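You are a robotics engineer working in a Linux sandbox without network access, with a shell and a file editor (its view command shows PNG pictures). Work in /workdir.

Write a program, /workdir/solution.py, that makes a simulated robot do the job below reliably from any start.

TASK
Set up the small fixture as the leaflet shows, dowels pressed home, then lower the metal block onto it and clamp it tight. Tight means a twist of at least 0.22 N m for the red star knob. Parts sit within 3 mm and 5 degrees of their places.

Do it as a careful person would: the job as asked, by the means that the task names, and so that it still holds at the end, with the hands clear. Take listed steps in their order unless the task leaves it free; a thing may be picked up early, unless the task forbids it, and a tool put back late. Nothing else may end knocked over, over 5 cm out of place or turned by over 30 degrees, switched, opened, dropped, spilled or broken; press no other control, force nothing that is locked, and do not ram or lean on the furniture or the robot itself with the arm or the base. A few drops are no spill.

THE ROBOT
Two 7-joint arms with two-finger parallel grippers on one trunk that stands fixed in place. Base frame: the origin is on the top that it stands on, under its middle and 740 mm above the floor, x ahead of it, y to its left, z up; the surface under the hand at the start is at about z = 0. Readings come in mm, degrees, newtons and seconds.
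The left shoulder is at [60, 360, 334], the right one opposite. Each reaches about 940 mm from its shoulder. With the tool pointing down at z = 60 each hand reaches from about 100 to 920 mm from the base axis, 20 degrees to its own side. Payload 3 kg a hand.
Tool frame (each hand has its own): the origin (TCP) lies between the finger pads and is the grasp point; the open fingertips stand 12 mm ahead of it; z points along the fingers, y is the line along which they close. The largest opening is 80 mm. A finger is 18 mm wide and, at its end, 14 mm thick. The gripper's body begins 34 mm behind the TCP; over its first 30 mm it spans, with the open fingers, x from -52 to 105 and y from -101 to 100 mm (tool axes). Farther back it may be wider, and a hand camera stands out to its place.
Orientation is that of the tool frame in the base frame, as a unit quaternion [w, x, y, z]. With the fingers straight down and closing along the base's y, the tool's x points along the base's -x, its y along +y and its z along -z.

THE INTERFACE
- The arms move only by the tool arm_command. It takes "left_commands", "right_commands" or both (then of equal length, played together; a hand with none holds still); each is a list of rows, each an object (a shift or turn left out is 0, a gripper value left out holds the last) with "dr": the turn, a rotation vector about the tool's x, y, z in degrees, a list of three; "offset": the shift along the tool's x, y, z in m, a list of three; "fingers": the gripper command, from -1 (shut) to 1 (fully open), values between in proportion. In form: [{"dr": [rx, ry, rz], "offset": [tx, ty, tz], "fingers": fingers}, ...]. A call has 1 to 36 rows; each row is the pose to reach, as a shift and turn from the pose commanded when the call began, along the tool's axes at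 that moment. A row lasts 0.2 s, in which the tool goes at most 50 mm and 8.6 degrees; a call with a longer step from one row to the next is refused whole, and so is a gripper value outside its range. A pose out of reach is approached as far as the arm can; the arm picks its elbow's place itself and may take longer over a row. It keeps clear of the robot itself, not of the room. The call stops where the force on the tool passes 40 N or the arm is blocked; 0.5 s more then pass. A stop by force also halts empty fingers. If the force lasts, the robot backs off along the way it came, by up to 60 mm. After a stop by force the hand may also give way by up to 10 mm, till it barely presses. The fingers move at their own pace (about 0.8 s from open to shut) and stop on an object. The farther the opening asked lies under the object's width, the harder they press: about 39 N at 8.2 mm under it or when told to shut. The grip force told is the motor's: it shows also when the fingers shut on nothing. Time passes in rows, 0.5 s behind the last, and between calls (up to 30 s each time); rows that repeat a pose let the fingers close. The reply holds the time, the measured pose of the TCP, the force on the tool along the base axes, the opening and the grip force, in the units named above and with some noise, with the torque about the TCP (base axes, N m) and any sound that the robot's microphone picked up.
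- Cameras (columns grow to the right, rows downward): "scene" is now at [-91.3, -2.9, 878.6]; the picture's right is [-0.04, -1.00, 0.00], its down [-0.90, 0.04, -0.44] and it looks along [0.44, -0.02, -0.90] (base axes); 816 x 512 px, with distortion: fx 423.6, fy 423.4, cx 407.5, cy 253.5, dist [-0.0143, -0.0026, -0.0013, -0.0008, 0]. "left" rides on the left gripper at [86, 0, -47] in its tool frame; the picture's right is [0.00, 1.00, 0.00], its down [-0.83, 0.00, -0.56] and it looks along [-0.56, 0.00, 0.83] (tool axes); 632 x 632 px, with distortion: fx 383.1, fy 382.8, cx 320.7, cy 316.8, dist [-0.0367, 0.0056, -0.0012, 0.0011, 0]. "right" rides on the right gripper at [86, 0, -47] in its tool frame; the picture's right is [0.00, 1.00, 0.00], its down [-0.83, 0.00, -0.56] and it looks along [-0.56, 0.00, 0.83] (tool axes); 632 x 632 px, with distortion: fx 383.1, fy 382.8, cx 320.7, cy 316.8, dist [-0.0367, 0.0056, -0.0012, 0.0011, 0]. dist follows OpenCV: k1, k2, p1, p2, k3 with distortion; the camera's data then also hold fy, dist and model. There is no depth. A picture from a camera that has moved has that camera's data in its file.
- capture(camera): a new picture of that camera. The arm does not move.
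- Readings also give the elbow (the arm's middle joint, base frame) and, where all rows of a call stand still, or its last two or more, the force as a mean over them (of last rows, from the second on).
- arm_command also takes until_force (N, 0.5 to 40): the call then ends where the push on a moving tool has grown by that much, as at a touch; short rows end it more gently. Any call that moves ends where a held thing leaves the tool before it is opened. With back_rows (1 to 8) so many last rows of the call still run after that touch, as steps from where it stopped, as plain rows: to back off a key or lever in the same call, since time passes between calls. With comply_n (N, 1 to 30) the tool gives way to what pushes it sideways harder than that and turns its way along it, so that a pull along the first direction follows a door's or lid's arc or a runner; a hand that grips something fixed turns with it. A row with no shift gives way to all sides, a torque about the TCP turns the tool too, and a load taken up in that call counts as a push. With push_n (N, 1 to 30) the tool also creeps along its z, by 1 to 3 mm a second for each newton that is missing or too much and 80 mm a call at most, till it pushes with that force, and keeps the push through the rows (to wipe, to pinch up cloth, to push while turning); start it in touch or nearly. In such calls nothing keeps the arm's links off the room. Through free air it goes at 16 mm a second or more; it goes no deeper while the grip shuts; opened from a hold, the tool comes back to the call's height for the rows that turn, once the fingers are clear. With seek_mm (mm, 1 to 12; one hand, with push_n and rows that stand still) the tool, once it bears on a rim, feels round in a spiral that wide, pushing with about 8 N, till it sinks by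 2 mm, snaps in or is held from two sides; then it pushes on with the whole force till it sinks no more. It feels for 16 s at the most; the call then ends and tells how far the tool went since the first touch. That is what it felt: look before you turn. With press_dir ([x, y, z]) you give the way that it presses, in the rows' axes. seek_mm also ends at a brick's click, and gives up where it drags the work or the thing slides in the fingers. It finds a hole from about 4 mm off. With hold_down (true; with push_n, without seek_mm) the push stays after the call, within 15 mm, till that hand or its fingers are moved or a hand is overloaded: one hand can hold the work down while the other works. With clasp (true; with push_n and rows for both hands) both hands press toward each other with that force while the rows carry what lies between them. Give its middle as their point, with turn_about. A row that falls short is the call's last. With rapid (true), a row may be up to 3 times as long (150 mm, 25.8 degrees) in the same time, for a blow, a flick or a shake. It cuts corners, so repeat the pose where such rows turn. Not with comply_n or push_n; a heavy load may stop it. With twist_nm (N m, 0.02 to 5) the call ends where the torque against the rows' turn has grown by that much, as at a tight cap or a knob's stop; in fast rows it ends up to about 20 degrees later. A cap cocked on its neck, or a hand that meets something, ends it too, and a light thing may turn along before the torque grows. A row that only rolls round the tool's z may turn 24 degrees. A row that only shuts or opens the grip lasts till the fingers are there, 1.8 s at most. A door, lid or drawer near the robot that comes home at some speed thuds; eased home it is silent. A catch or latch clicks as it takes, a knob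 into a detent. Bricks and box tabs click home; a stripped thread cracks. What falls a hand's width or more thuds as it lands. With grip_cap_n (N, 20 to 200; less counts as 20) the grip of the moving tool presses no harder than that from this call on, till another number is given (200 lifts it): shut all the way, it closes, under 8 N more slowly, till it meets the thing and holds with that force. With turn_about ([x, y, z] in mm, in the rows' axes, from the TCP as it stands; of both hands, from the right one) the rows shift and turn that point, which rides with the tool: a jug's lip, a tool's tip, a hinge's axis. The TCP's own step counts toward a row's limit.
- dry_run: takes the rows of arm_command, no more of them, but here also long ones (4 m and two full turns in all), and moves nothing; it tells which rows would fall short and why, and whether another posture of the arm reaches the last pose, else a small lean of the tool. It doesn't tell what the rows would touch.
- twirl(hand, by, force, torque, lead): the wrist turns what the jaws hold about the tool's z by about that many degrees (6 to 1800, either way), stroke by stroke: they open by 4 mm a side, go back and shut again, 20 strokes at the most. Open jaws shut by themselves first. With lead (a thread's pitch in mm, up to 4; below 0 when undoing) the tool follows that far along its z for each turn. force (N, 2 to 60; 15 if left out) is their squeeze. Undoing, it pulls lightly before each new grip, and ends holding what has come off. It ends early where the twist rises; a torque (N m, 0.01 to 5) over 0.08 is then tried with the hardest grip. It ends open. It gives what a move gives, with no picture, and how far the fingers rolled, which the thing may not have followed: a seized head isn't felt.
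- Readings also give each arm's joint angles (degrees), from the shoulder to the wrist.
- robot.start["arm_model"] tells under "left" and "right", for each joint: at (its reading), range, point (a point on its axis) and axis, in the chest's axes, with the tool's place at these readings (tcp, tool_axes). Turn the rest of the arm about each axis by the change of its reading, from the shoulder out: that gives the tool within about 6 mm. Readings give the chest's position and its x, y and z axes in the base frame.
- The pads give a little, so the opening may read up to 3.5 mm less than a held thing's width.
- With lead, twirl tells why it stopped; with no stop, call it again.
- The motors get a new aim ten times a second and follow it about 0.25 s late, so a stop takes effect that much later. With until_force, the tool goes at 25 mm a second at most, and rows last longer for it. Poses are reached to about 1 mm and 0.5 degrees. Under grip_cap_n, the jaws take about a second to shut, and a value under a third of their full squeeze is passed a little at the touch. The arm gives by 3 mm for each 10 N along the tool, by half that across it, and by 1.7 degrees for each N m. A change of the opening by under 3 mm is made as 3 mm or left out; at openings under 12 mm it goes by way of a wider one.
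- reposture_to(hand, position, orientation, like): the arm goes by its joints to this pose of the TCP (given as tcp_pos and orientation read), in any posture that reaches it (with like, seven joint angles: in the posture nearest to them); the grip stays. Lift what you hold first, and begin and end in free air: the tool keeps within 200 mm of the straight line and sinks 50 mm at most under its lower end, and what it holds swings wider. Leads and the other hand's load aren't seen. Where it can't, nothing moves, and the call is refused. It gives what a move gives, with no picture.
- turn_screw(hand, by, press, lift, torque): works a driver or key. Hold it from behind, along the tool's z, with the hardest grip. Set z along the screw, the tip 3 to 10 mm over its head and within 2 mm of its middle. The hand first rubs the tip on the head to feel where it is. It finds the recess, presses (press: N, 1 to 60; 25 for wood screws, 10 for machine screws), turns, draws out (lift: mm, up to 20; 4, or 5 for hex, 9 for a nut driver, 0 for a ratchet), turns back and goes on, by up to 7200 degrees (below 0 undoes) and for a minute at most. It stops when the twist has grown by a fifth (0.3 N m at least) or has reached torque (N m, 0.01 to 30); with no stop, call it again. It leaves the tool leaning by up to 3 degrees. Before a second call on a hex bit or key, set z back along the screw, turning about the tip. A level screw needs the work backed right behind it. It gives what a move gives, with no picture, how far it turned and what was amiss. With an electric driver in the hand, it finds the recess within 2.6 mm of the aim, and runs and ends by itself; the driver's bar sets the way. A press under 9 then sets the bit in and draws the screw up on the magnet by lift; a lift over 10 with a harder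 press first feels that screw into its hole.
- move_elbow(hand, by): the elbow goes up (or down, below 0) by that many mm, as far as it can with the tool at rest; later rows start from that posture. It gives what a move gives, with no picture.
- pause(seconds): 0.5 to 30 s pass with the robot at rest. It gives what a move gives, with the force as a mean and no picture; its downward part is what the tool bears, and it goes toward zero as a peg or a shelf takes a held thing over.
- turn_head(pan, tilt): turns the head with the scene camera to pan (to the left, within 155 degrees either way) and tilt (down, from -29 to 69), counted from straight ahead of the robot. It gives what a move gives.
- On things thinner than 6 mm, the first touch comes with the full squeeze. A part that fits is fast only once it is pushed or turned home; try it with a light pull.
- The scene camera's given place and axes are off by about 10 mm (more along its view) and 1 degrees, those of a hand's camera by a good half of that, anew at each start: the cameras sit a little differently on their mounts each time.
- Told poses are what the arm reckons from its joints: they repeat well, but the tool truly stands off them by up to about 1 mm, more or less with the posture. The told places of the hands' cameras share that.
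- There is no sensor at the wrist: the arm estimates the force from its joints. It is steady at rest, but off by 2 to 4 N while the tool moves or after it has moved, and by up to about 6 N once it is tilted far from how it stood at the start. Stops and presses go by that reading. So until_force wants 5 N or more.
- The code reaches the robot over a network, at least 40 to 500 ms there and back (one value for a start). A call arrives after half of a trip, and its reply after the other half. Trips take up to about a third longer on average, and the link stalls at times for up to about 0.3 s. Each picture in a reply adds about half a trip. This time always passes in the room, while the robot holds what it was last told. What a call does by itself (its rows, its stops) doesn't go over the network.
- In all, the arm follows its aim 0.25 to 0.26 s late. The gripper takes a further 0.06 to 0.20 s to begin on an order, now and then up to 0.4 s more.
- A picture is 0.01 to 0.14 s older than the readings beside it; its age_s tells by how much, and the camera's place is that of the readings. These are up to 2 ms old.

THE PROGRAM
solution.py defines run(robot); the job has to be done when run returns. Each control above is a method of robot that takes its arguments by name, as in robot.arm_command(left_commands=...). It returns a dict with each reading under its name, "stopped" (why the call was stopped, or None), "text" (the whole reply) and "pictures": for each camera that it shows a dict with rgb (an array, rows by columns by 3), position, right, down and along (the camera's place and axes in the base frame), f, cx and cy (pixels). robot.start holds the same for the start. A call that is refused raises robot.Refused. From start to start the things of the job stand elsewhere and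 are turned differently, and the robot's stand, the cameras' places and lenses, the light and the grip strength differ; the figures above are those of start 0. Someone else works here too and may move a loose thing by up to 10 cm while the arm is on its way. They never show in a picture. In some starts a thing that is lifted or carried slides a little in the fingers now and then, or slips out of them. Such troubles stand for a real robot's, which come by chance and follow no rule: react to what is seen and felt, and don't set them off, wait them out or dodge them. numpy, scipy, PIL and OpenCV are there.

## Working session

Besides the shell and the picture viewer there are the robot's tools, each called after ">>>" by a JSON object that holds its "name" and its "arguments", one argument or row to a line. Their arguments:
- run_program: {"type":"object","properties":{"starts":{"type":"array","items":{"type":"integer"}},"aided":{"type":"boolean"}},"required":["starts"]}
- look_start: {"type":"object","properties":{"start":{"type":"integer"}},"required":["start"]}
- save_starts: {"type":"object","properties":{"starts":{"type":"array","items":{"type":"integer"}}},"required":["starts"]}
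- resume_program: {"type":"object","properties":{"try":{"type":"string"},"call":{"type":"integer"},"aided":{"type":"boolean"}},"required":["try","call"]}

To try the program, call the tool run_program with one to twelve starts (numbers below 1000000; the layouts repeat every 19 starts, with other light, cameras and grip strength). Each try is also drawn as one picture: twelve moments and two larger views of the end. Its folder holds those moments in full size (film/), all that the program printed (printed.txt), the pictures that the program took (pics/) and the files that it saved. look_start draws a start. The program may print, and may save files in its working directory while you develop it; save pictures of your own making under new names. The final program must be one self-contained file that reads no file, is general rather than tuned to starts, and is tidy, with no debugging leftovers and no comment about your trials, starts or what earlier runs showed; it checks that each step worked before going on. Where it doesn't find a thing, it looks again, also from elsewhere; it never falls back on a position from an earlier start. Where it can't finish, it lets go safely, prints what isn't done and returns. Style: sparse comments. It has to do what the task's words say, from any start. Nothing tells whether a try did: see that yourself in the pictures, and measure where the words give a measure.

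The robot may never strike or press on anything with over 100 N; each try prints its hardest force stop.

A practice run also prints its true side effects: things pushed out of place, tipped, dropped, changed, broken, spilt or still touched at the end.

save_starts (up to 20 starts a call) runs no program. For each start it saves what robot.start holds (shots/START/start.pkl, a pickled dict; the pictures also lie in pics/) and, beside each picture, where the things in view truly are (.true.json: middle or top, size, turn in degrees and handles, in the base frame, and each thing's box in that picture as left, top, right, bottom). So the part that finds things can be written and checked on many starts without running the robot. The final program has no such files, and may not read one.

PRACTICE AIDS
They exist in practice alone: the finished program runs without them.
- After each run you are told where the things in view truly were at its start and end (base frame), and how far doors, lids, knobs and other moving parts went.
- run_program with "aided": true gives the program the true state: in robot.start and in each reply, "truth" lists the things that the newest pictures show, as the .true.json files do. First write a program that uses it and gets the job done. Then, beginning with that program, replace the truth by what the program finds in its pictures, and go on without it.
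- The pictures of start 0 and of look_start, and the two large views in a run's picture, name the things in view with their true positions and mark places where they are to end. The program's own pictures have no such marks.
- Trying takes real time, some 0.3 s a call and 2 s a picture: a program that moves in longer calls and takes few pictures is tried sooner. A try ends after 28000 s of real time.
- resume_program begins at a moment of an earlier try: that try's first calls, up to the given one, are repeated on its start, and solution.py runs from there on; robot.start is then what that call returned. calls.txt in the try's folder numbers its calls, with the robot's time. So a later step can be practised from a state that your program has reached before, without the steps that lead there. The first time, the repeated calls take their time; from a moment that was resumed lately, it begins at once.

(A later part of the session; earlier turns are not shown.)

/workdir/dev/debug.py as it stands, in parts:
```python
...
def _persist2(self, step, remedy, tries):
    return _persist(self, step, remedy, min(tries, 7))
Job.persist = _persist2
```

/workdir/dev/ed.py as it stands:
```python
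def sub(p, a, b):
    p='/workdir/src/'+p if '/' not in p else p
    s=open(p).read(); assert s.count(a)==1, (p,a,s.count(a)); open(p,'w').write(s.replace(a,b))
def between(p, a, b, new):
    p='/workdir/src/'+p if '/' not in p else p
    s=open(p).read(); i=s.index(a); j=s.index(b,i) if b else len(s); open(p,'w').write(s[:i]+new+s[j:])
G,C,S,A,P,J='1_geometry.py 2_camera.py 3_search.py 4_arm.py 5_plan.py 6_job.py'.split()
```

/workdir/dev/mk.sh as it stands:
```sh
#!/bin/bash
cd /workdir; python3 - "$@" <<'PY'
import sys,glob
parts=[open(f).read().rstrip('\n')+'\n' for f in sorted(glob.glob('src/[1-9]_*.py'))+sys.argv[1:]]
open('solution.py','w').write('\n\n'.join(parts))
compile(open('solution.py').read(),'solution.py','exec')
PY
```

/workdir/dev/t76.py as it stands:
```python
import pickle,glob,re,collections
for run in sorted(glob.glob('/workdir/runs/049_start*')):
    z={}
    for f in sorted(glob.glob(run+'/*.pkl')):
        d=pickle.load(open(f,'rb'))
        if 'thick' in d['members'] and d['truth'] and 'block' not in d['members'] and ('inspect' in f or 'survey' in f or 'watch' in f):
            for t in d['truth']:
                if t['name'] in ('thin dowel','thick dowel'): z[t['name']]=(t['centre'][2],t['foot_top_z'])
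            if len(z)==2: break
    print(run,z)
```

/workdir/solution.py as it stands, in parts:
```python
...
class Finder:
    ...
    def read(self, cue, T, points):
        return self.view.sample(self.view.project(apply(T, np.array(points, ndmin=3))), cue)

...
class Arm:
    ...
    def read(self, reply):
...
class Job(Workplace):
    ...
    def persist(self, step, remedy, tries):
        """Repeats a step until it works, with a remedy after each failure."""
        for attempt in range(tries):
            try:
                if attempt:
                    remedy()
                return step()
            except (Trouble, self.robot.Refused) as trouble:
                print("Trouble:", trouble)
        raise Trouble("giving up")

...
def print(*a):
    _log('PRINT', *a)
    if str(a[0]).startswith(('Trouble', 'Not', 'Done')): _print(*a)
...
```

>>> {"name": "run_program", "arguments": {
  "starts": [131,132,133,134,135,136,137,138,139,140,141,142],
  "aided": true
}}

```text
start 131: the program ran to its end; ended at 1059 s after 434 calls; force stops 0; side effects: none; picture: runs/050_start131/film.png
truly, at the start (base frame, mm): pallet plate middle [178.0, 44.0, 9.0], turned -101.0 degrees; metal block middle [207.0, -205.0, 29.0], turned 65.0 degrees; clamp strap middle [275.0, -396.0, 6.0], turned 41.0 degrees; thin dowel middle [495.0, 132.0, 6.0], turned 82.0 degrees; thick dowel middle [556.0, 199.0, 8.0], turned 32.0 degrees; red star knob middle [473.0, -155.0, 12.0], turned 91.0 degrees; leaflet middle [623.0, -94.0, 133.0], turned -92.0 degrees; dowel holder middle [415.0, 170.0, 8.0], turned -90.0 degrees
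truly, at the end (base frame, mm): pallet plate middle [325.0, -50.0, 59.0], turned -90.0 degrees; metal block middle [325.0, -50.0, 97.0], turned -90.0 degrees; clamp strap middle [380.0, -50.0, 132.0], turned -90.0 degrees; red star knob middle [387.0, -50.0, 150.0], turned -98.0 degrees
Trouble: the plate is no longer where it was
Done: the block is clamped.

start 132: the program ran to its end; ended at 1099 s after 493 calls; force stops 0; side effects: none; picture: runs/050_start132/film.png
truly, at the start (base frame, mm): pallet plate middle [254.0, 244.0, 9.0], turned 136.0 degrees; metal block middle [301.0, -301.0, 29.0], turned -138.0 degrees; clamp strap middle [337.0, -166.0, 6.0], turned -147.0 degrees; thin dowel middle [187.0, 65.0, 6.0], turned 0.0 degrees; thick dowel middle [377.0, 187.0, 8.0], turned 28.0 degrees; red star knob middle [257.0, -102.0, 12.0], turned -45.0 degrees; leaflet middle [580.0, 190.0, 133.0], turned -98.0 degrees; dowel holder middle [415.0, 270.0, 8.0], turned -90.0 degrees
truly, at the end (base frame, mm): pallet plate middle [325.0, 50.0, 59.0], turned -90.0 degrees; metal block middle [325.0, 50.0, 97.0], turned -90.0 degrees; clamp strap middle [380.0, 50.0, 132.0], turned -90.0 degrees; red star knob middle [387.0, 50.0, 150.0], turned 86.0 degrees
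Trouble: the knob was not lifted
Done: the block is clamped.

start 133: the program ran to its end; ended at 1075 s after 431 calls; force stops 0; side effects: none; picture: runs/050_start133/film.png
truly, at the start (base frame, mm): pallet plate middle [294.0, 360.0, 9.0], turned 144.0 degrees; metal block middle [273.0, -206.0, 29.0], turned -56.0 degrees; clamp strap middle [477.0, 22.0, 6.0], turned -171.0 degrees; thin dowel middle [211.0, 139.0, 6.0], turned 12.0 degrees; thick dowel middle [354.0, 168.0, 8.0], turned -37.0 degrees; red star knob middle [366.0, -382.0, 12.0], turned 69.0 degrees; leaflet middle [621.0, -71.0, 133.0], turned -88.0 degrees; dowel holder middle [415.0, 220.0, 8.0], turned -90.0 degrees
truly, at the end (base frame, mm): pallet plate middle [325.0, 0.0, 59.0], turned -90.0 degrees; metal block middle [324.0, 0.0, 97.0], turned -90.0 degrees; clamp strap middle [380.0, 0.0, 132.0], turned -90.0 degrees; red star knob middle [387.0, 0.0, 150.0], turned 87.0 degrees
Trouble: the thick is not between the fingers
Done: the block is clamped.

start 134: the program ran to its end; ended at 928 s after 394 calls; force stops 1, the hardest at 42 N; side effects: none; picture: runs/050_start134/film.png
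truly, at the start (base frame, mm): pallet plate middle [191.0, 182.0, 9.0], turned 170.0 degrees; metal block middle [256.0, -305.0, 29.0], turned 151.0 degrees; clamp strap middle [394.0, -452.0, 6.0], turned 107.0 degrees; thin dowel middle [354.0, 129.0, 6.0], turned 161.0 degrees; thick dowel middle [384.0, 78.0, 8.0], turned -137.0 degrees; red star knob middle [602.0, -300.0, 12.0], turned 88.0 degrees; leaflet middle [587.0, -14.0, 133.0], turned -93.0 degrees; dowel holder middle [415.0, 170.0, 8.0], turned -90.0 degrees
truly, at the end (base frame, mm): pallet plate middle [325.0, -50.0, 59.0], turned -90.0 degrees; metal block middle [325.0, -50.0, 97.0], turned -90.0 degrees; clamp strap middle [380.0, -50.0, 132.0], turned -90.0 degrees; red star knob middle [387.0, -50.0, 150.0], turned 122.0 degrees
Done: the block is clamped.

start 135: the program ran to its end; ended at 1137 s after 465 calls; force stops 0; side effects: none; picture: runs/050_start135/film.png
truly, at the start (base frame, mm): pallet plate middle [245.0, 259.0, 9.0], turned 41.0 degrees; metal block middle [147.0, -57.0, 29.0], turned 180.0 degrees; clamp strap middle [179.0, -253.0, 6.0], turned 63.0 degrees; thin dowel middle [301.0, 420.0, 6.0], turned 106.0 degrees; thick dowel middle [168.0, 54.0, 8.0], turned -172.0 degrees; red star knob middle [405.0, -249.0, 12.0], turned 110.0 degrees; leaflet middle [623.0, -6.0, 133.0], turned -88.0 degrees; dowel holder middle [415.0, 270.0, 8.0], turned -90.0 degrees
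truly, at the end (base frame, mm): pallet plate middle [325.0, 50.0, 59.0], turned -90.0 degrees; metal block middle [325.0, 50.0, 97.0], turned -90.0 degrees; clamp strap middle [380.0, 50.0, 132.0], turned -90.0 degrees; red star knob middle [387.0, 50.0, 150.0], turned 120.0 degrees
Done: the block is clamped.

start 136: the program ran to its end; ended at 1672 s after 774 calls; force stops 0; side effects: none; picture: runs/050_start136/film.png
truly, at the start (base frame, mm): pallet plate middle [293.0, 187.0, 9.0], turned 180.0 degrees; metal block middle [339.0, -334.0, 29.0], turned 104.0 degrees; clamp strap middle [231.0, -277.0, 6.0], turned 8.0 degrees; thin dowel middle [220.0, 1.0, 6.0], turned 38.0 degrees; thick dowel middle [315.0, 24.0, 8.0], turned 113.0 degrees; leaflet middle [587.0, -58.0, 133.0], turned -81.0 degrees; dowel holder middle [415.0, 70.0, 8.0], turned -90.0 degrees
truly, at the end (base frame, mm): pallet plate middle [325.0, -150.0, 59.0], turned -90.0 degrees; metal block middle [325.0, -150.0, 97.0], turned -90.0 degrees; clamp strap middle [380.0, -151.0, 132.0], turned -90.0 degrees; red star knob middle [387.0, -150.0, 150.0], turned 160.0 degrees
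Trouble: the right arm was stopped on its way: stopped in row 7 (right hand): the held thing left the tool; the commanded pose is now the measured one
Trouble: the thin was not gripped well
Trouble: the right arm was stopped on its way: stopped in row 8 (right hand): the held thing left the tool; the commanded pose is now the measured one
Done: the block is clamped.

start 137: the program ran to its end; ended at 980 s after 399 calls; force stops 0; side effects: none; picture: runs/050_start137/film.png
truly, at the start (base frame, mm): pallet plate middle [149.0, 163.0, 9.0], turned -87.0 degrees; metal block middle [267.0, -259.0, 29.0], turned -42.0 degrees; clamp strap middle [397.0, -311.0, 6.0], turned 20.0 degrees; thin dowel middle [262.0, 160.0, 6.0], turned 25.0 degrees; thick dowel middle [306.0, 195.0, 8.0], turned 6.0 degrees; red star knob middle [206.0, -114.0, 12.0], turned -63.0 degrees; leaflet middle [553.0, -61.0, 133.0], turned -87.0 degrees; dowel holder middle [365.0, 220.0, 8.0], turned -90.0 degrees
truly, at the end (base frame, mm): pallet plate middle [275.0, 0.0, 59.0], turned -90.0 degrees; metal block middle [274.0, 0.0, 97.0], turned -90.0 degrees; clamp strap middle [330.0, 0.0, 132.0], turned -90.0 degrees; red star knob middle [337.0, 0.0, 150.0], turned 14.0 degrees
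Done: the block is clamped.

start 138: the program ran to its end; ended at 1456 s after 640 calls; force stops 0; side effects: none; picture: runs/050_start138/film.png
truly, at the start (base frame, mm): pallet plate middle [377.0, 263.0, 9.0], turned 164.0 degrees; metal block middle [168.0, -106.0, 29.0], turned 160.0 degrees; clamp strap middle [432.0, -319.0, 6.0], turned -139.0 degrees; thin dowel middle [231.0, 18.0, 6.0], turned -175.0 degrees; thick dowel middle [175.0, 56.0, 8.0], turned 23.0 degrees; red star knob middle [459.0, -512.0, 12.0], turned -117.0 degrees; leaflet middle [626.0, -42.0, 133.0], turned -88.0 degrees; dowel holder middle [415.0, 120.0, 8.0], turned -90.0 degrees
truly, at the end (base frame, mm): pallet plate middle [325.0, -100.0, 59.0], turned -90.0 degrees; metal block middle [325.0, -99.0, 97.0], turned -90.0 degrees; clamp strap middle [380.0, -100.0, 132.0], turned -90.0 degrees; red star knob middle [387.0, -100.0, 150.0], turned 14.0 degrees
Trouble: the thin was not lifted
Trouble: the thin is no longer where it was
Trouble: the right arm was stopped on its way: stopped in row 6 (right hand): the held thing left the tool; the commanded pose is now the measured one
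Trouble: the right arm was stopped on its way: stopped in row 7 (right hand): the held thing left the tool; the commanded pose is now the measured one
Done: the block is clamped.

start 139: the program ran to its end; ended at 1202 s after 481 calls; force stops 1, the hardest at 40 N; side effects: none; picture: runs/050_start139/film.png
truly, at the start (base frame, mm): pallet plate middle [76.0, 140.0, 9.0], turned -46.0 degrees; metal block middle [205.0, -197.0, 29.0], turned -11.0 degrees; clamp strap middle [343.0, -392.0, 6.0], turned -141.0 degrees; thin dowel middle [298.0, 193.0, 6.0], turned -25.0 degrees; thick dowel middle [210.0, -104.0, 8.0], turned 30.0 degrees; red star knob middle [375.0, -202.0, 12.0], turned -110.0 degrees; leaflet middle [549.0, -33.0, 133.0], turned -97.0 degrees
truly, at the end (base frame, mm): pallet plate middle [275.0, 0.0, 59.0], turned -90.0 degrees; metal block middle [275.0, 1.0, 97.0], turned -90.0 degrees; clamp strap middle [330.0, 0.0, 132.0], turned -90.0 degrees; red star knob middle [337.0, 0.0, 150.0], turned -136.0 degrees
Done: the block is clamped.

start 140: the program ran to its end; ended at 1218 s after 471 calls; force stops 0; side effects: none; picture: runs/050_start140/film.png
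truly, at the start (base frame, mm): pallet plate middle [224.0, 247.0, 9.0], turned 134.0 degrees; metal block middle [198.0, -63.0, 29.0], turned 104.0 degrees; clamp strap middle [409.0, -387.0, 6.0], turned -65.0 degrees; thin dowel middle [488.0, 181.0, 6.0], turned 111.0 degrees; thick dowel middle [312.0, 120.0, 8.0], turned 20.0 degrees; red star knob middle [299.0, -225.0, 12.0], turned 30.0 degrees; leaflet middle [584.0, -116.0, 133.0], turned -95.0 degrees; dowel holder middle [415.0, 170.0, 8.0], turned -90.0 degrees
truly, at the end (base frame, mm): pallet plate middle [325.0, -50.0, 59.0], turned -90.0 degrees; metal block middle [324.0, -50.0, 97.0], turned -90.0 degrees; clamp strap middle [379.0, -50.0, 132.0], turned -90.0 degrees; red star knob middle [387.0, -50.0, 150.0], turned 49.0 degrees
Trouble: the left arm was stopped on its way: stopped in row 4 (left hand): the held thing left the tool; the commanded pose is now the measured one
Done: the block is clamped.

start 141: the program ran to its end; ended at 895 s after 402 calls; force stops 1, the hardest at 40 N; side effects: none; picture: runs/050_start141/film.png
truly, at the start (base frame, mm): pallet plate middle [254.0, 324.0, 9.0], turned -164.0 degrees; metal block middle [237.0, -273.0, 29.0], turned 59.0 degrees; clamp strap middle [390.0, -306.0, 6.0], turned -46.0 degrees; thin dowel middle [389.0, 305.0, 6.0], turned -118.0 degrees; thick dowel middle [349.0, 117.0, 8.0], turned 151.0 degrees; red star knob middle [496.0, -272.0, 12.0], turned 96.0 degrees; leaflet middle [631.0, -35.0, 133.0], turned -90.0 degrees; dowel holder middle [415.0, 170.0, 8.0], turned -90.0 degrees
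truly, at the end (base frame, mm): pallet plate middle [325.0, -50.0, 59.0], turned -90.0 degrees; metal block middle [325.0, -49.0, 97.0], turned -90.0 degrees; clamp strap middle [380.0, -50.0, 132.0], turned -90.0 degrees; red star knob middle [387.0, -50.0, 150.0], turned 51.0 degrees
Trouble: the thin was not lifted
Done: the block is clamped.

start 142: the program ran to its end; ended at 1169 s after 453 calls; force stops 0; side effects: none; picture: runs/050_start142/film.png
truly, at the start (base frame, mm): pallet plate middle [124.0, 135.0, 9.0], turned -158.0 degrees; metal block middle [124.0, -136.0, 29.0], turned 171.0 degrees; clamp strap middle [445.0, -322.0, 6.0], turned -162.0 degrees; thin dowel middle [442.0, 173.0, 6.0], turned 157.0 degrees; thick dowel middle [287.0, 338.0, 8.0], turned 83.0 degrees; red star knob middle [264.0, -212.0, 12.0], turned 113.0 degrees; dowel holder middle [415.0, 270.0, 8.0], turned -90.0 degrees; leaflet middle [604.0, 91.0, 133.0], turned -86.0 degrees
truly, at the end (base frame, mm): pallet plate middle [325.0, 50.0, 59.0], turned -90.0 degrees; metal block middle [325.0, 49.0, 97.0], turned -90.0 degrees; clamp strap middle [380.0, 50.0, 132.0], turned -90.0 degrees; red star knob middle [387.0, 50.0, 150.0], turned 87.0 degrees
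Trouble: the thin is no longer where it was
Done: the block is clamped.
```

```bash
cd /workdir/dev && sed -i 's/049/050/' t76.py && python3 t76.py; cd ..; grep -c "snap" runs/050*/log.txt | tr '\n' ' '; echo; for r in runs/050*; do grep -h "PRINT turn_on" $r/log.txt | awk '{printf "%.2f ", $3}'; echo -n '| '; done; echo; grep -h "passed its limit" runs/050*/log.txt | sed -E 's/ +/ /g' | cut -c1-200; cp -r src dev/src_050; dev/mk.sh; wc -l solution.py; grep -n -i "truth\|pickle\|open(\|debug\|start [0-9]" solution.py; python3 -m pyflakes solution.py 2>&1 | head; grep -n "#" solution.py | grep -v "# ------"
```

```text
/workdir/runs/050_start131 {'thin dowel': (68.0, [54.0, 82.0]), 'thick dowel': (68.0, [54.0, 82.0])}
/workdir/runs/050_start132 {'thin dowel': (68.0, [54.0, 82.0]), 'thick dowel': (68.0, [54.0, 82.0])}
/workdir/runs/050_start133 {'thin dowel': (68.0, [54.0, 82.0]), 'thick dowel': (68.0, [54.0, 82.0])}
/workdir/runs/050_start134 {'thin dowel': (68.0, [54.0, 82.0]), 'thick dowel': (68.0, [54.0, 82.0])}
/workdir/runs/050_start135 {'thin dowel': (68.0, [54.0, 82.0]), 'thick dowel': (68.0, [54.0, 82.0])}
/workdir/runs/050_start136 {'thin dowel': (68.0, [54.0, 82.0]), 'thick dowel': (68.0, [54.0, 82.0])}
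/workdir/runs/050_start137 {'thin dowel': (68.0, [54.0, 82.0]), 'thick dowel': (68.0, [54.0, 82.0])}
/workdir/runs/050_start138 {'thin dowel': (68.0, [54.0, 82.0]), 'thick dowel': (68.0, [54.0, 82.0])}
/workdir/runs/050_start139 {'thin dowel': (68.0, [54.0, 82.0]), 'thick dowel': (68.0, [54.0, 82.0])}
/workdir/runs/050_start140 {'thin dowel': (68.0, [54.0, 82.0]), 'thick dowel': (68.0, [54.0, 82.0])}
/workdir/runs/050_start141 {'thin dowel': (68.0, [54.0, 82.0]), 'thick dowel': (68.0, [54.0, 82.0])}
/workdir/runs/050_start142 {'thin dowel': (68.0, [54.0, 82.0]), 'thick dowel': (68.0, [54.0, 82.0])}
runs/050_start131/log.txt:2 runs/050_start132/log.txt:2 runs/050_start133/log.txt:2 runs/050_start134/log.txt:2 runs/050_start135/log.txt:2 runs/050_start136/log.txt:2 runs/050_start137/log.txt:2 runs/050_start138/log.txt:2 runs/050_start139/log.txt:2 runs/050_start140/log.txt:2 runs/050_start141/log.txt:2 runs/050_start142/log.txt:2 
0.52 0.60 | 0.39 0.67 | 0.60 0.84 | 0.57 0.50 | 0.45 0.73 | 0.53 0.69 | 0.47 0.67 | 0.52 0.70 | 0.44 0.69 | 0.50 0.63 | 0.54 0.69 | 0.41 0.81 | 
 #293 t605 arm_co r [384.3 -49.8 159.9] f [-3.1 -0.1 1.9] o 38.1 q [ -24 3 68 147 -8 33 -130] {'push_n': 8, 'seek_mm': 4, 'press_dir': [-0.010001729953291265, 0.0019899462714506712, 0.9999480014039624
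 #206 t484 arm_co l [171.3 -80.1 26.8] f [-0.5 -0.8 2.1] o 0.0 q [ 45 27 24 142 -41 17 -72] {'until_force': 20} stopped in row 14 (left hand): the force on the tool passed its limit at 40 N (the readi
 #168 t297 arm_co l [324.8 -16.3 94.4] f [0.4 1.1 3.9] o 0.0 q [ -3 22 52 143 -39 28 -158] stopped in row 3 (left hand): the force on the tool passed its limit at 40 N (the readings are from after the
1975 solution.py
python3.13: No module named pyflakes
238:# The points on which a part can rest. The knob's hub is no part of its outline.
252:# The quarter turns that a part needs to lie right, with its x, y, +z or -z up.
450:# The face that a thing turns upward: its middle's x, its height, its size in x and y, and the search's cell.
486:        # Colours are measured against the mat's, which takes out the camera's cast.
745:        # The forearm bulges along the sixth axis, so that joint's point is put there.
780:        # The robot swings its elbow out when it reaches inward.
964:        # Held near its end, the heavy block may swing down.
976:        # A leaning hand leaves the dowel's -z end free and can stand it upright.
1023:    # The pads touch a round part only near its axis.
1108:        # A wall may stand right behind the mat.
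1132:        # By swinging its elbow, the arm gets nearer to its foot than in a plain posture.
1146:        # A hand that would pass through a straight wrist turns upright instead.
1197:# How far over its seat a part first meets the fixture, how far over it it may be let go, and the push to get it there.
1772:        # The edges of a round part tell little about its tilt.
1868:            # The reading is rough, so the twist has to pass its mark amply, and twice.
```

```bash
cd /workdir && PYTHONPATH=dev python3 - <<'E'
from ed import *
sub(J,'''            except (Trouble, self.robot.Refused) as trouble:
                print("Trouble:", trouble)''','''            except (Trouble, self.robot.Refused, ValueError, cv2.error) as trouble:
                print("Trouble:", trouble)''')
E
dev/mk.sh; awk 'length>120' solution.py; python3 - <<'E'
import ast,collections,re
src=open('/workdir/solution.py').read(); t=ast.parse(src)
defs=[n.name for n in ast.walk(t) if isinstance(n,(ast.FunctionDef,ast.ClassDef))]
for n in t.body:
    if isinstance(n,ast.Assign):
        for x in ast.walk(n.targets[0]):
            if isinstance(x,ast.Name): defs.append(x.id)
print('unused', [d for d in defs if len(re.findall(r'\b'+d+r'\b',src))<2])
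for f in ast.walk(t):
    if isinstance(f,ast.FunctionDef):
        st={n.id for n in ast.walk(f) if isinstance(n,ast.Name) and isinstance(n.ctx,ast.Store)}|{a.arg for a in f.args.args}
        ld={n.id for n in ast.walk(f) if isinstance(n,ast.Name) and isinstance(n.ctx,ast.Load)}
        u=st-ld-{'_','self'}
        if u: print(f.name,u)
attrs=collections.Counter(n.attr for n in ast.walk(t) if isinstance(n,ast.Attribute) and isinstance(n.ctx,ast.Load))
print({n.attr for n in ast.walk(t) if isinstance(n,ast.Attribute) and isinstance(n.ctx,ast.Store)}-set(attrs))
E
sed -n 1,22p solution.py; tail -60 solution.py; md5sum solution.py
```

```text
unused []
set()
"""Sets up the small fixture as its leaflet shows and clamps the metal block on it.

Lengths are in mm and angles in degrees. A pose is a 4 x 4 matrix in the base frame.
The fixture's frame lies on the table under the pallet's middle, with x toward the stud.
"""
import contextlib
import itertools

import cv2
import numpy as np
from numpy.linalg import inv, norm
from scipy.spatial.transform import Rotation


class Trouble(Exception):
    """A step did not work."""


# ---------------------------------------------------------------- poses

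X, Y, Z = np.eye(3)

            if arm.held and not arm.holds():
                self.lost_at[arm.held], arm.held = arm.pose[:2, 3], None
            if arm.held:
                self.put_back(arm)
            elif arm.pose[2, 3] < 250:
                arm.follow([raised(arm.pose, 60)], 8)

    def prepare(self):
        """Finds the things with the head's camera; then the fixture, and what was hidden, with the hands'."""
        for arm in self.arms:
            arm.follow([raised(arm.pose, arm.home[2, 3] - arm.pose[2, 3])])
        self.survey()
        for pan, tilt in ((0, 62), (0, 52), (12, 66), (-12, 66)):
            if not {"fixture", "leaflet"} <= self.things.keys():
                self.robot.turn_head(pan=pan, tilt=tilt)
                self.survey()
        if "fixture" not in self.things:
            raise Trouble("the fixture is nowhere to be seen")
        for arm in self.arms:
            self.calibrate(arm)
        for spot in SEARCH_SPOTS:
            if FACES.keys() - self.things.keys():
                self.look_over(spot)

    def persist(self, step, remedy, tries):
        """Repeats a step until it works, with a remedy after each failure."""
        for attempt in range(tries):
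            try:
                if attempt:
                    remedy()
                return step()
            except (Trouble, self.robot.Refused, ValueError, cv2.error) as trouble:
                print("Trouble:", trouble)
        raise Trouble("giving up")

    def stand_down(self):
        """Sets down what a hand still holds, and takes both hands clear."""
        for arm in self.arms:
            if arm.holds():
                with contextlib.suppress(Trouble, self.robot.Refused):
                    self.put_back(arm)
            with contextlib.suppress(Trouble, self.robot.Refused):
                if arm.held:
                    arm.follow([raised(arm.pose, 10 - arm.pose[2, 3])], 4, until_force=8)
                    self.let_go(arm)
                self.park(arm)

    def work(self):
        to_do = list(STEPS)
        with contextlib.suppress(Trouble):
            self.persist(self.prepare, self.things.clear, 3)
            for name in STEPS:
                self.persist(lambda: self.mount(name), lambda: self.recover(name), 10)
                to_do.remove(name)
        self.stand_down()
        print("Not done: " + ", ".join(STEPS[name] for name in to_do) if to_do else "Done: the block is clamped.")


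def run(robot):
    Job(robot).work()
e462ad703c43dbd3323f6abf801668a4  solution.py
```

>>> {"name": "run_program", "arguments": {
  "starts": [2001,2002,2003,2004,2005,2006,2007,2008,2009,2010,2011,2012]
}}

```text
start 2001: the program ran to its end; ended at 1539 s after 586 calls; force stops 0; side effects: none; picture: runs/051_start2001/film.png
truly, at the start (base frame, mm): pallet plate middle [76.0, 140.0, 9.0], turned -46.0 degrees; metal block middle [205.0, -197.0, 29.0], turned -11.0 degrees; clamp strap middle [343.0, -392.0, 6.0], turned -141.0 degrees; thin dowel middle [298.0, 193.0, 6.0], turned -25.0 degrees; thick dowel middle [210.0, -104.0, 8.0], turned 30.0 degrees; red star knob middle [375.0, -202.0, 12.0], turned -110.0 degrees; leaflet middle [549.0, -33.0, 133.0], turned -97.0 degrees
truly, at the end (base frame, mm): pallet plate middle [275.0, 0.0, 59.0], turned -90.0 degrees; metal block middle [275.0, 1.0, 97.0], turned -90.0 degrees; clamp strap middle [330.0, 0.0, 132.0], turned -90.0 degrees; red star knob middle [337.0, 0.0, 150.0], turned 53.0 degrees
Trouble: the thick cannot be taken the right way
Trouble: the block is no longer where it was
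Done: the block is clamped.

start 2002: the program ran to its end; ended at 1100 s after 417 calls; force stops 0; side effects: none; picture: runs/051_start2002/film.png
truly, at the start (base frame, mm): pallet plate middle [224.0, 247.0, 9.0], turned 134.0 degrees; metal block middle [198.0, -63.0, 29.0], turned 104.0 degrees; clamp strap middle [409.0, -387.0, 6.0], turned -65.0 degrees; thin dowel middle [488.0, 181.0, 6.0], turned 111.0 degrees; thick dowel middle [312.0, 120.0, 8.0], turned 20.0 degrees; red star knob middle [299.0, -225.0, 12.0], turned 30.0 degrees; leaflet middle [584.0, -116.0, 133.0], turned -95.0 degrees; dowel holder middle [415.0, 170.0, 8.0], turned -90.0 degrees
truly, at the end (base frame, mm): pallet plate middle [325.0, -50.0, 59.0], turned -90.0 degrees; metal block middle [325.0, -50.0, 97.0], turned -90.0 degrees; clamp strap middle [380.0, -50.0, 132.0], turned -90.0 degrees; red star knob middle [387.0, -50.0, 150.0], turned -123.0 degrees
Trouble: the left arm was stopped on its way: stopped in row 8 (left hand): the held thing left the tool; the commanded pose is now the measured one
Done: the block is clamped.

start 2003: the program ran to its end; ended at 863 s after 401 calls; force stops 1, the hardest at 40 N; side effects: none; picture: runs/051_start2003/film.png
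truly, at the start (base frame, mm): pallet plate middle [254.0, 324.0, 9.0], turned -164.0 degrees; metal block middle [237.0, -273.0, 29.0], turned 59.0 degrees; clamp strap middle [390.0, -306.0, 6.0], turned -46.0 degrees; thin dowel middle [389.0, 305.0, 6.0], turned -118.0 degrees; thick dowel middle [349.0, 117.0, 8.0], turned 151.0 degrees; red star knob middle [496.0, -272.0, 12.0], turned 96.0 degrees; leaflet middle [631.0, -35.0, 133.0], turned -90.0 degrees; dowel holder middle [415.0, 170.0, 8.0], turned -90.0 degrees
truly, at the end (base frame, mm): pallet plate middle [325.0, -50.0, 59.0], turned -90.0 degrees; metal block middle [325.0, -49.0, 97.0], turned -90.0 degrees; clamp strap middle [380.0, -50.0, 132.0], turned -90.0 degrees; red star knob middle [387.0, -50.0, 150.0], turned 13.0 degrees
Done: the block is clamped.

start 2004: the program ran to its end; ended at 1540 s after 679 calls; force stops 0; side effects: none; picture: runs/051_start2004/film.png
truly, at the start (base frame, mm): pallet plate middle [124.0, 135.0, 9.0], turned -158.0 degrees; metal block middle [124.0, -136.0, 29.0], turned 171.0 degrees; clamp strap middle [445.0, -322.0, 6.0], turned -162.0 degrees; thin dowel middle [442.0, 174.0, 6.0], turned 157.0 degrees; thick dowel middle [287.0, 338.0, 8.0], turned 83.0 degrees; red star knob middle [264.0, -211.0, 12.0], turned 113.0 degrees; leaflet middle [604.0, 92.0, 133.0], turned -86.0 degrees; dowel holder middle [415.0, 270.0, 8.0], turned -90.0 degrees
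truly, at the end (base frame, mm): pallet plate middle [325.0, 50.0, 59.0], turned -90.0 degrees; metal block middle [325.0, 50.0, 97.0], turned -90.0 degrees; clamp strap middle [380.0, 50.0, 132.0], turned -90.0 degrees; red star knob middle [387.0, 50.0, 150.0], turned 89.0 degrees
Trouble: the left arm was stopped on its way: stopped in row 11 (left hand): the held thing left the tool; the commanded pose is now the measured one
Trouble: the thick was not lifted
Trouble: the block was not gripped well
Trouble: the block does not go home
Done: the block is clamped.

start 2005: the program ran to its end; ended at 1065 s after 438 calls; force stops 0; side effects: none; picture: runs/051_start2005/film.png
truly, at the start (base frame, mm): pallet plate middle [180.0, 201.0, 9.0], turned 161.0 degrees; metal block middle [83.0, -196.0, 29.0], turned -130.0 degrees; clamp strap middle [344.0, -240.0, 6.0], turned -97.0 degrees; thin dowel middle [312.0, 399.0, 6.0], turned -95.0 degrees; thick dowel middle [295.0, 190.0, 8.0], turned 59.0 degrees; red star knob middle [444.0, -191.0, 12.0], turned -41.0 degrees; leaflet middle [515.0, 89.0, 133.0], turned -90.0 degrees; dowel holder middle [365.0, 220.0, 8.0], turned -90.0 degrees
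truly, at the end (base frame, mm): pallet plate middle [275.0, 0.0, 59.0], turned -90.0 degrees; metal block middle [274.0, 0.0, 97.0], turned -90.0 degrees; clamp strap middle [330.0, 0.0, 132.0], turned -90.0 degrees; red star knob middle [337.0, 0.0, 150.0], turned -122.0 degrees
Trouble: the thin was not lifted
Trouble: the thick is no longer where it was
Done: the block is clamped.

start 2006: the program ran to its end; ended at 1266 s after 552 calls; force stops 0; side effects: none; picture: runs/051_start2006/film.png
truly, at the start (base frame, mm): pallet plate middle [155.0, 179.0, 9.0], turned -104.0 degrees; metal block middle [219.0, -314.0, 29.0], turned -59.0 degrees; clamp strap middle [352.0, -403.0, 6.0], turned 81.0 degrees; thin dowel middle [478.0, -48.0, 6.0], turned 128.0 degrees; thick dowel middle [476.0, 53.0, 8.0], turned 0.0 degrees; red star knob middle [559.0, -439.0, 12.0], turned -4.0 degrees; leaflet middle [612.0, -82.0, 133.0], turned -92.0 degrees; dowel holder middle [415.0, 120.0, 8.0], turned -90.0 degrees
truly, at the end (base frame, mm): pallet plate middle [325.0, -100.0, 59.0], turned -90.0 degrees; metal block middle [325.0, -100.0, 97.0], turned -90.0 degrees; clamp strap middle [380.0, -100.0, 132.0], turned -90.0 degrees; red star knob middle [387.0, -100.0, 150.0], turned -58.0 degrees
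Trouble: the left arm was stopped on its way: stopped in row 9 (left hand): the held thing left the tool; the commanded pose is now the measured one
Trouble: the right arm was stopped on its way: stopped in row 8 (right hand): the held thing left the tool; the commanded pose is now the measured one
Done: the block is clamped.

start 2007: the program ran to its end; ended at 1749 s after 666 calls; force stops 0; side effects: none; picture: runs/051_start2007/film.png
truly, at the start (base frame, mm): pallet plate middle [127.0, 173.0, 9.0], turned 113.0 degrees; metal block middle [397.0, -334.0, 29.0], turned -43.0 degrees; clamp strap middle [232.0, -290.0, 6.0], turned -124.0 degrees; thin dowel middle [169.0, -112.0, 6.0], turned 163.0 degrees; thick dowel middle [304.0, 74.0, 8.0], turned -41.0 degrees; red star knob middle [250.0, -482.0, 12.0], turned 168.0 degrees; leaflet middle [567.0, -114.0, 133.0], turned -90.0 degrees; dowel holder middle [365.0, 120.0, 8.0], turned -90.0 degrees
truly, at the end (base frame, mm): pallet plate middle [275.0, -100.0, 59.0], turned -90.0 degrees; metal block middle [275.0, -99.0, 97.0], turned -90.0 degrees; clamp strap middle [330.0, -99.0, 132.0], turned -90.0 degrees; red star knob middle [337.0, -100.0, 150.0], turned -163.0 degrees
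Trouble: the right arm was stopped on its way: stopped in row 14 (right hand): the held thing left the tool; the commanded pose is now the measured one
Trouble: the fingers met something beside the plate
Trouble: the fingers met something beside the plate
Trouble: the block is no longer where it was
Trouble: the left arm was stopped on its way: stopped in row 4 (left hand): the held thing left the tool; the commanded pose is now the measured one
Done: the block is clamped.

start 2008: the program ran to its end; ended at 2312 s after 1039 calls; force stops 0; side effects: none; picture: runs/051_start2008/film.png
truly, at the start (base frame, mm): pallet plate middle [160.0, 114.0, 9.0], turned 64.0 degrees; metal block middle [452.0, -390.0, 29.0], turned -89.0 degrees; clamp strap middle [289.0, -302.0, 6.0], turned 9.0 degrees; thin dowel middle [359.0, 199.0, 6.0], turned 75.0 degrees; thick dowel middle [374.0, -55.0, 8.0], turned 22.0 degrees; leaflet middle [524.0, -100.0, 133.0], turned -90.0 degrees; dowel holder middle [315.0, 120.0, 8.0], turned -90.0 degrees
truly, at the end (base frame, mm): pallet plate middle [225.0, -100.0, 59.0], turned -90.0 degrees; metal block middle [452.0, -390.0, 29.0], turned -89.0 degrees; clamp strap middle [289.0, -302.0, 6.0], turned 9.0 degrees; thin dowel middle [225.0, -67.0, 68.0], turned 99.0 degrees; red star knob middle [182.0, -390.0, 12.0], turned -82.0 degrees
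Trouble: the right arm was stopped on its way: stopped in row 5 (right hand): the held thing left the tool; the commanded pose is now the measured one
Trouble: the right arm was stopped on its way: stopped in row 5 (right hand): the held thing left the tool; the commanded pose is now the measured one
Trouble: the plate was not lifted
Trouble: the left arm was stopped on its way: stopped in row 5 (left hand): the held thing left the tool; the commanded pose is now the measured one
Trouble: the right arm was stopped on its way: stopped in row 19 (right hand): the held thing left the tool; the commanded pose is now the measured one
Trouble: the thick was not lifted
Trouble: the left arm was stopped on its way: stopped in row 12 (left hand): the held thing left the tool; the commanded pose is now the measured one
Trouble: the thick cannot be set right
Trouble: the thick cannot be set right
Trouble: the thick cannot be set right
Trouble: the thick cannot be set right
Trouble: the thick cannot be taken the right way
Trouble: the thick cannot be set right
Trouble: the thick cannot be set right
Trouble: the thick cannot be set right
Trouble: the thick cannot be set right
Trouble: the thick cannot be set right
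Trouble: the thick cannot be set right
Trouble: the thick cannot be set right
Not done: pressing the thick dowel home, lowering the block, laying the strap on, tightening the knob

start 2009: the program ran to its end; ended at 1882 s after 763 calls; force stops 0; side effects: none; picture: runs/051_start2009/film.png
truly, at the start (base frame, mm): pallet plate middle [173.0, 216.0, 9.0], turned 151.0 degrees; metal block middle [382.0, -243.0, 29.0], turned 126.0 degrees; clamp strap middle [198.0, -56.0, 6.0], turned 142.0 degrees; thin dowel middle [437.0, 64.0, 6.0], turned 162.0 degrees; thick dowel middle [238.0, 67.0, 8.0], turned -176.0 degrees; red star knob middle [189.0, -286.0, 12.0], turned 168.0 degrees; leaflet middle [581.0, -57.0, 133.0], turned -92.0 degrees; dowel holder middle [415.0, 170.0, 8.0], turned -90.0 degrees
truly, at the end (base frame, mm): pallet plate middle [325.0, -50.0, 59.0], turned -90.0 degrees; metal block middle [325.0, -51.0, 97.0], turned -90.0 degrees; clamp strap middle [380.0, -51.0, 132.0], turned -90.0 degrees; red star knob middle [387.0, -50.0, 150.0], turned -59.0 degrees
Trouble: the fingers met something beside the thin
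Trouble: the fingers met something beside the thin
Trouble: the left arm was stopped on its way: stopped in row 22 (left hand): the held thing left the tool; the commanded pose is now the measured one
Trouble: the left arm was stopped on its way: stopped in row 12 (left hand): the held thing left the tool; the commanded pose is now the measured one
Trouble: the right arm was stopped on its way: stopped in row 11 (right hand): the held thing left the tool; the commanded pose is now the measured one
Done: the block is clamped.

start 2010: the program ran to its end; ended at 1912 s after 821 calls; force stops 0; side effects: none; picture: runs/051_start2010/film.png
truly, at the start (base frame, mm): pallet plate middle [294.0, 335.0, 9.0], turned -85.0 degrees; metal block middle [180.0, -50.0, 29.0], turned 62.0 degrees; clamp strap middle [263.0, -259.0, 6.0], turned 111.0 degrees; thin dowel middle [397.0, 384.0, 6.0], turned 58.0 degrees; thick dowel middle [227.0, 80.0, 8.0], turned -90.0 degrees; red star knob middle [433.0, -175.0, 12.0], turned -29.0 degrees; leaflet middle [597.0, 52.0, 133.0], turned -90.0 degrees; dowel holder middle [415.0, 270.0, 8.0], turned -90.0 degrees
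truly, at the end (base frame, mm): pallet plate middle [325.0, 50.0, 59.0], turned -90.0 degrees; metal block middle [180.0, -50.0, 29.0], turned 62.0 degrees; clamp strap middle [263.0, -259.0, 6.0], turned 111.0 degrees; thin dowel middle [397.0, 374.0, 14.0], turned -141.0 degrees; thick dowel middle [227.0, 80.0, 8.0], turned -90.0 degrees; red star knob middle [433.0, -175.0, 12.0], turned -29.0 degrees
Trouble: the plate is no longer where it was
Trouble: the left arm was stopped on its way: stopped in row 5 (left hand): the held thing left the tool; the commanded pose is now the measured one
Trouble: the left arm was stopped on its way: stopped in row 4 (left hand): the held thing left the tool; the commanded pose is now the measured one
Trouble: the thin is nowhere to be seen
Trouble: no hand can get there
Trouble: no hand can get there
Trouble: no hand can get there
Trouble: no hand can get there
Trouble: no hand can get there
Trouble: no hand can get there
Trouble: the thin cannot be set right
Trouble: no hand can get there
Not done: pressing the thin dowel home, pressing the thick dowel home, lowering the block, laying the strap on, tightening the knob

start 2011: the program ran to its end; ended at 1020 s after 440 calls; force stops 0; side effects: none; picture: runs/051_start2011/film.png
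truly, at the start (base frame, mm): pallet plate middle [240.0, 300.0, 9.0], turned 124.0 degrees; metal block middle [237.0, -141.0, 29.0], turned 10.0 degrees; clamp strap middle [392.0, -323.0, 6.0], turned 27.0 degrees; thin dowel middle [324.0, 181.0, 6.0], turned 21.0 degrees; thick dowel middle [469.0, 20.0, 8.0], turned -48.0 degrees; red star knob middle [362.0, -119.0, 12.0], turned 143.0 degrees; leaflet middle [630.0, 44.0, 133.0], turned -90.0 degrees; dowel holder middle [415.0, 270.0, 8.0], turned -90.0 degrees
truly, at the end (base frame, mm): pallet plate middle [325.0, 50.0, 59.0], turned -90.0 degrees; metal block middle [325.0, 50.0, 97.0], turned -90.0 degrees; clamp strap middle [380.0, 50.0, 132.0], turned -90.0 degrees; red star knob middle [387.0, 50.0, 150.0], turned 162.0 degrees
Done: the block is clamped.

start 2012: the program ran to its end; ended at 1264 s after 489 calls; force stops 0; side effects: none; picture: runs/051_start2012/film.png
truly, at the start (base frame, mm): pallet plate middle [178.0, 44.0, 9.0], turned -101.0 degrees; metal block middle [207.0, -205.0, 29.0], turned 65.0 degrees; clamp strap middle [275.0, -396.0, 6.0], turned 41.0 degrees; thin dowel middle [495.0, 132.0, 6.0], turned 82.0 degrees; thick dowel middle [556.0, 199.0, 8.0], turned 32.0 degrees; red star knob middle [473.0, -155.0, 12.0], turned 91.0 degrees; leaflet middle [623.0, -94.0, 133.0], turned -92.0 degrees; dowel holder middle [415.0, 170.0, 8.0], turned -90.0 degrees
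truly, at the end (base frame, mm): pallet plate middle [325.0, -50.0, 59.0], turned -90.0 degrees; metal block middle [324.0, -50.0, 97.0], turned -90.0 degrees; clamp strap middle [380.0, -50.0, 132.0], turned -90.0 degrees; red star knob middle [387.0, -50.0, 150.0], turned 87.0 degrees
Trouble: the plate is no longer where it was
Done: the block is clamped.
```

View /workdir/runs/051_start2008/film.png

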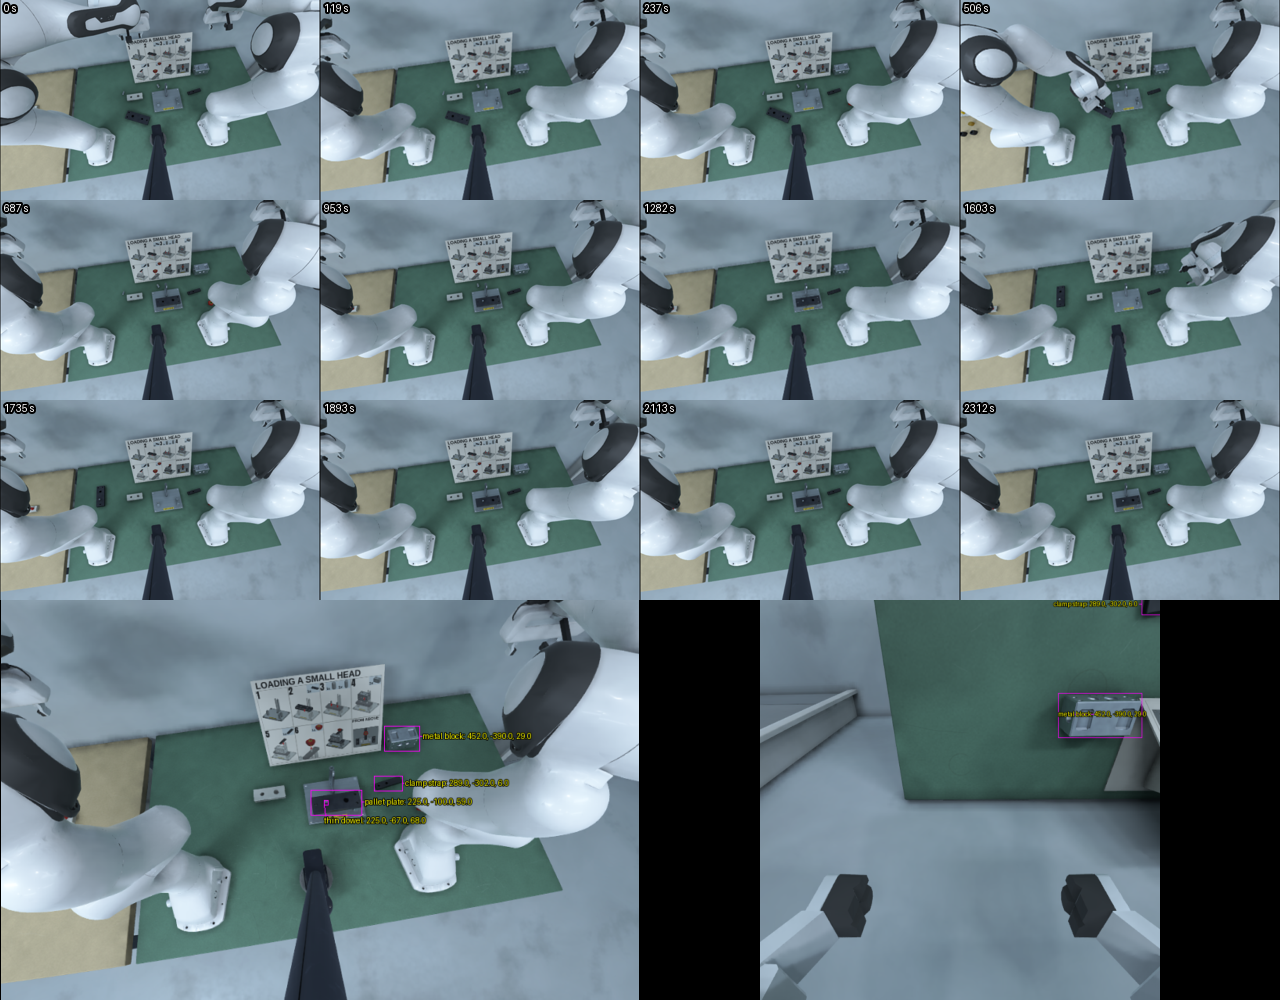

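View /workdir/runs/051_start2010/film.png

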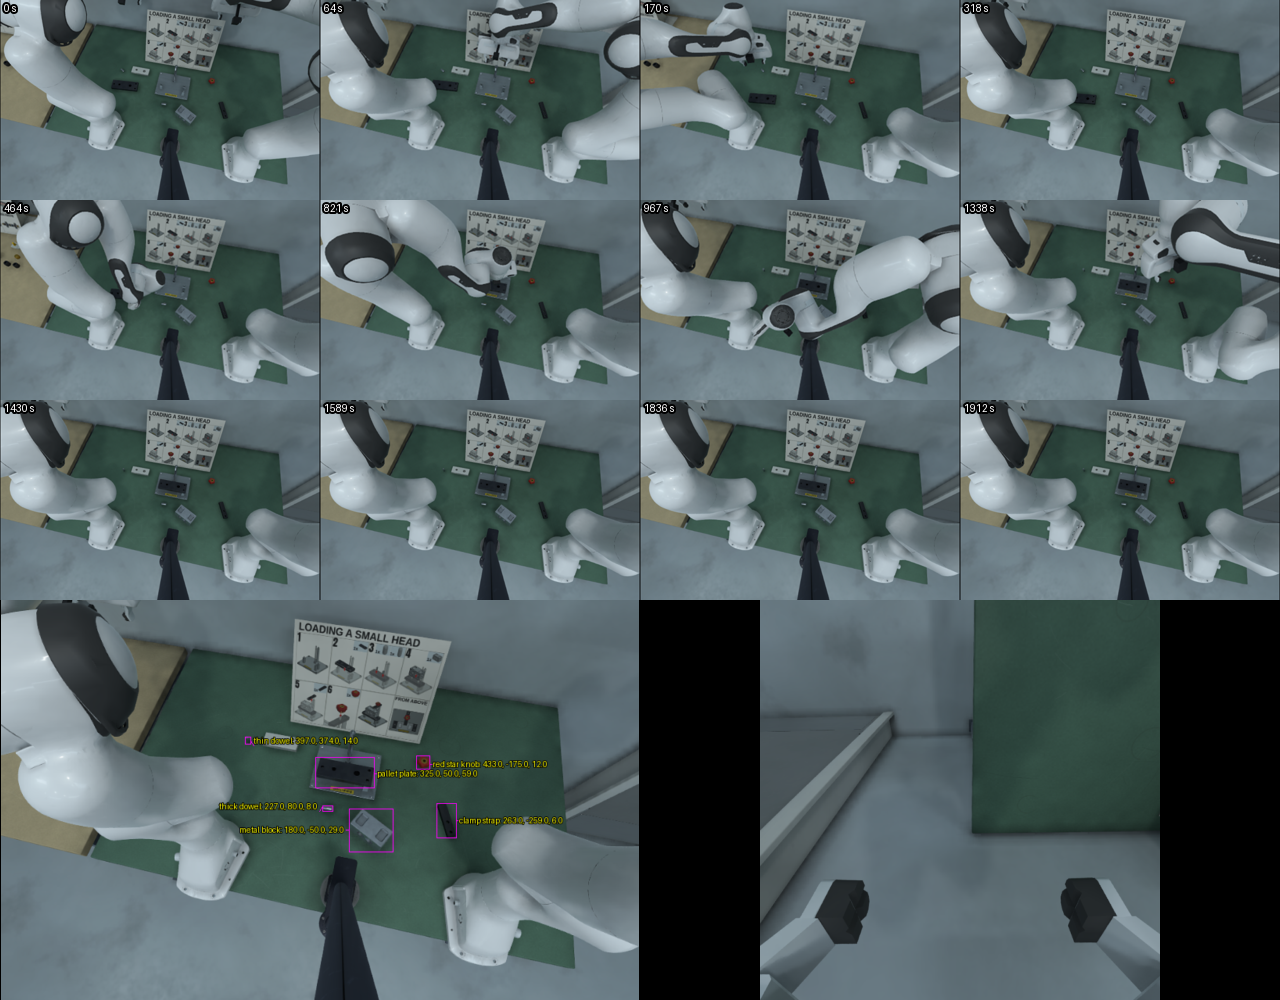

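```bash
cd /workdir; cp solution.py dev/final_051.py; ls runs/051_start2010 runs/051_start2010/pics | head -30; wc -l runs/051_start2010/calls.txt; head -5 runs/051_start2010/calls.txt | cut -c1-250
```

```text
runs/051_start2010:
calls.txt
film
film.png
pics
printed.txt
solution.py

runs/051_start2010/pics:
000_left.json
000_left.png
000_right.json
000_right.png
000_scene.json
000_scene.png
013_scene.json
013_scene.png
019_left.json
019_left.png
023_left.json
023_left.png
028_left.json
028_left.png
032_left.json
032_left.png
041_right.json
041_right.png
045_right.json
045_right.png
051_right.json
821 runs/051_start2010/calls.txt
1 1.4 s arm_command
2 2.7 s arm_command
3 2.9 s dry_run
4 7.2 s arm_command
5 8.4 s reposture_to
```

```bash
cd /workdir; sed -i 's/min(tries, 7)/min(tries, 8)/' dev/debug.py; dev/mk.sh dev/debug.py; python3 - <<'E'
import json,glob
for r in ('2008','2010'):
    fs=sorted(glob.glob(f'/workdir/runs/051_start{r}/pics/*.json'),key=lambda f:int(f.split('/')[-1].split('_')[0]))
    print(r,len(fs))
print(open(fs[5]).read()[:600])
E
```

```text
2008 174
2010 138
{"position": [306.0, -21.4, 274.6], "right": [-0.7183, 0.6957, -0.0009], "down": [0.6577, 0.6796, 0.3248], "along": [0.2266, 0.2328, -0.9457], "f": 383.1, "cx": 320.7, "cy": 316.8, "fy": 382.8, "dist": [-0.0367, 0.0056, -0.0012, 0.0011, 0], "model": "radial", "age_s": 0.037}
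```

>>> {"name": "run_program", "arguments": {
  "starts": [2008,2010],
  "aided": true
}}

```text
start 2008: the program ran to its end; ended at 1858 s after 807 calls; force stops 0; side effects: none; picture: runs/052_start2008/film.png
truly, at the start (base frame, mm): pallet plate middle [160.0, 114.0, 9.0], turned 64.0 degrees; metal block middle [452.0, -390.0, 29.0], turned -89.0 degrees; clamp strap middle [289.0, -302.0, 6.0], turned 9.0 degrees; thin dowel middle [359.0, 199.0, 6.0], turned 75.0 degrees; thick dowel middle [374.0, -55.0, 8.0], turned 22.0 degrees; leaflet middle [524.0, -100.0, 133.0], turned -90.0 degrees; dowel holder middle [315.0, 120.0, 8.0], turned -90.0 degrees
truly, at the end (base frame, mm): pallet plate middle [225.0, -100.0, 59.0], turned -90.0 degrees; metal block middle [226.0, -100.0, 97.0], turned -90.0 degrees; clamp strap middle [281.0, -100.0, 132.0], turned -90.0 degrees; red star knob middle [287.0, -100.0, 150.0], turned 10.0 degrees
Trouble: the left arm was stopped on its way: stopped in row 6 (left hand): the held thing left the tool; the commanded pose is now the measured one
Trouble: the fingers met something beside the knob
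Trouble: the knob cannot be taken the right way
Trouble: the right arm was stopped on its way: stopped in row 6 (right hand): the held thing left the tool; the commanded pose is now the measured one
Done: the block is clamped.

start 2010: the program ran to its end; ended at 1064 s after 470 calls; force stops 0; side effects: none; picture: runs/052_start2010/film.png
truly, at the start (base frame, mm): pallet plate middle [294.0, 335.0, 9.0], turned -85.0 degrees; metal block middle [180.0, -50.0, 29.0], turned 62.0 degrees; clamp strap middle [263.0, -259.0, 6.0], turned 111.0 degrees; thin dowel middle [397.0, 384.0, 6.0], turned 58.0 degrees; thick dowel middle [227.0, 80.0, 8.0], turned -90.0 degrees; red star knob middle [433.0, -175.0, 12.0], turned -29.0 degrees; leaflet middle [597.0, 52.0, 133.0], turned -90.0 degrees; dowel holder middle [415.0, 270.0, 8.0], turned -90.0 degrees
truly, at the end (base frame, mm): pallet plate middle [325.0, 50.0, 59.0], turned -90.0 degrees; metal block middle [324.0, 50.0, 97.0], turned -90.0 degrees; clamp strap middle [380.0, 50.0, 132.0], turned -90.0 degrees; red star knob middle [387.0, 50.0, 150.0], turned 120.0 degrees
Trouble: the thick was not lifted
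Done: the block is clamped.
```

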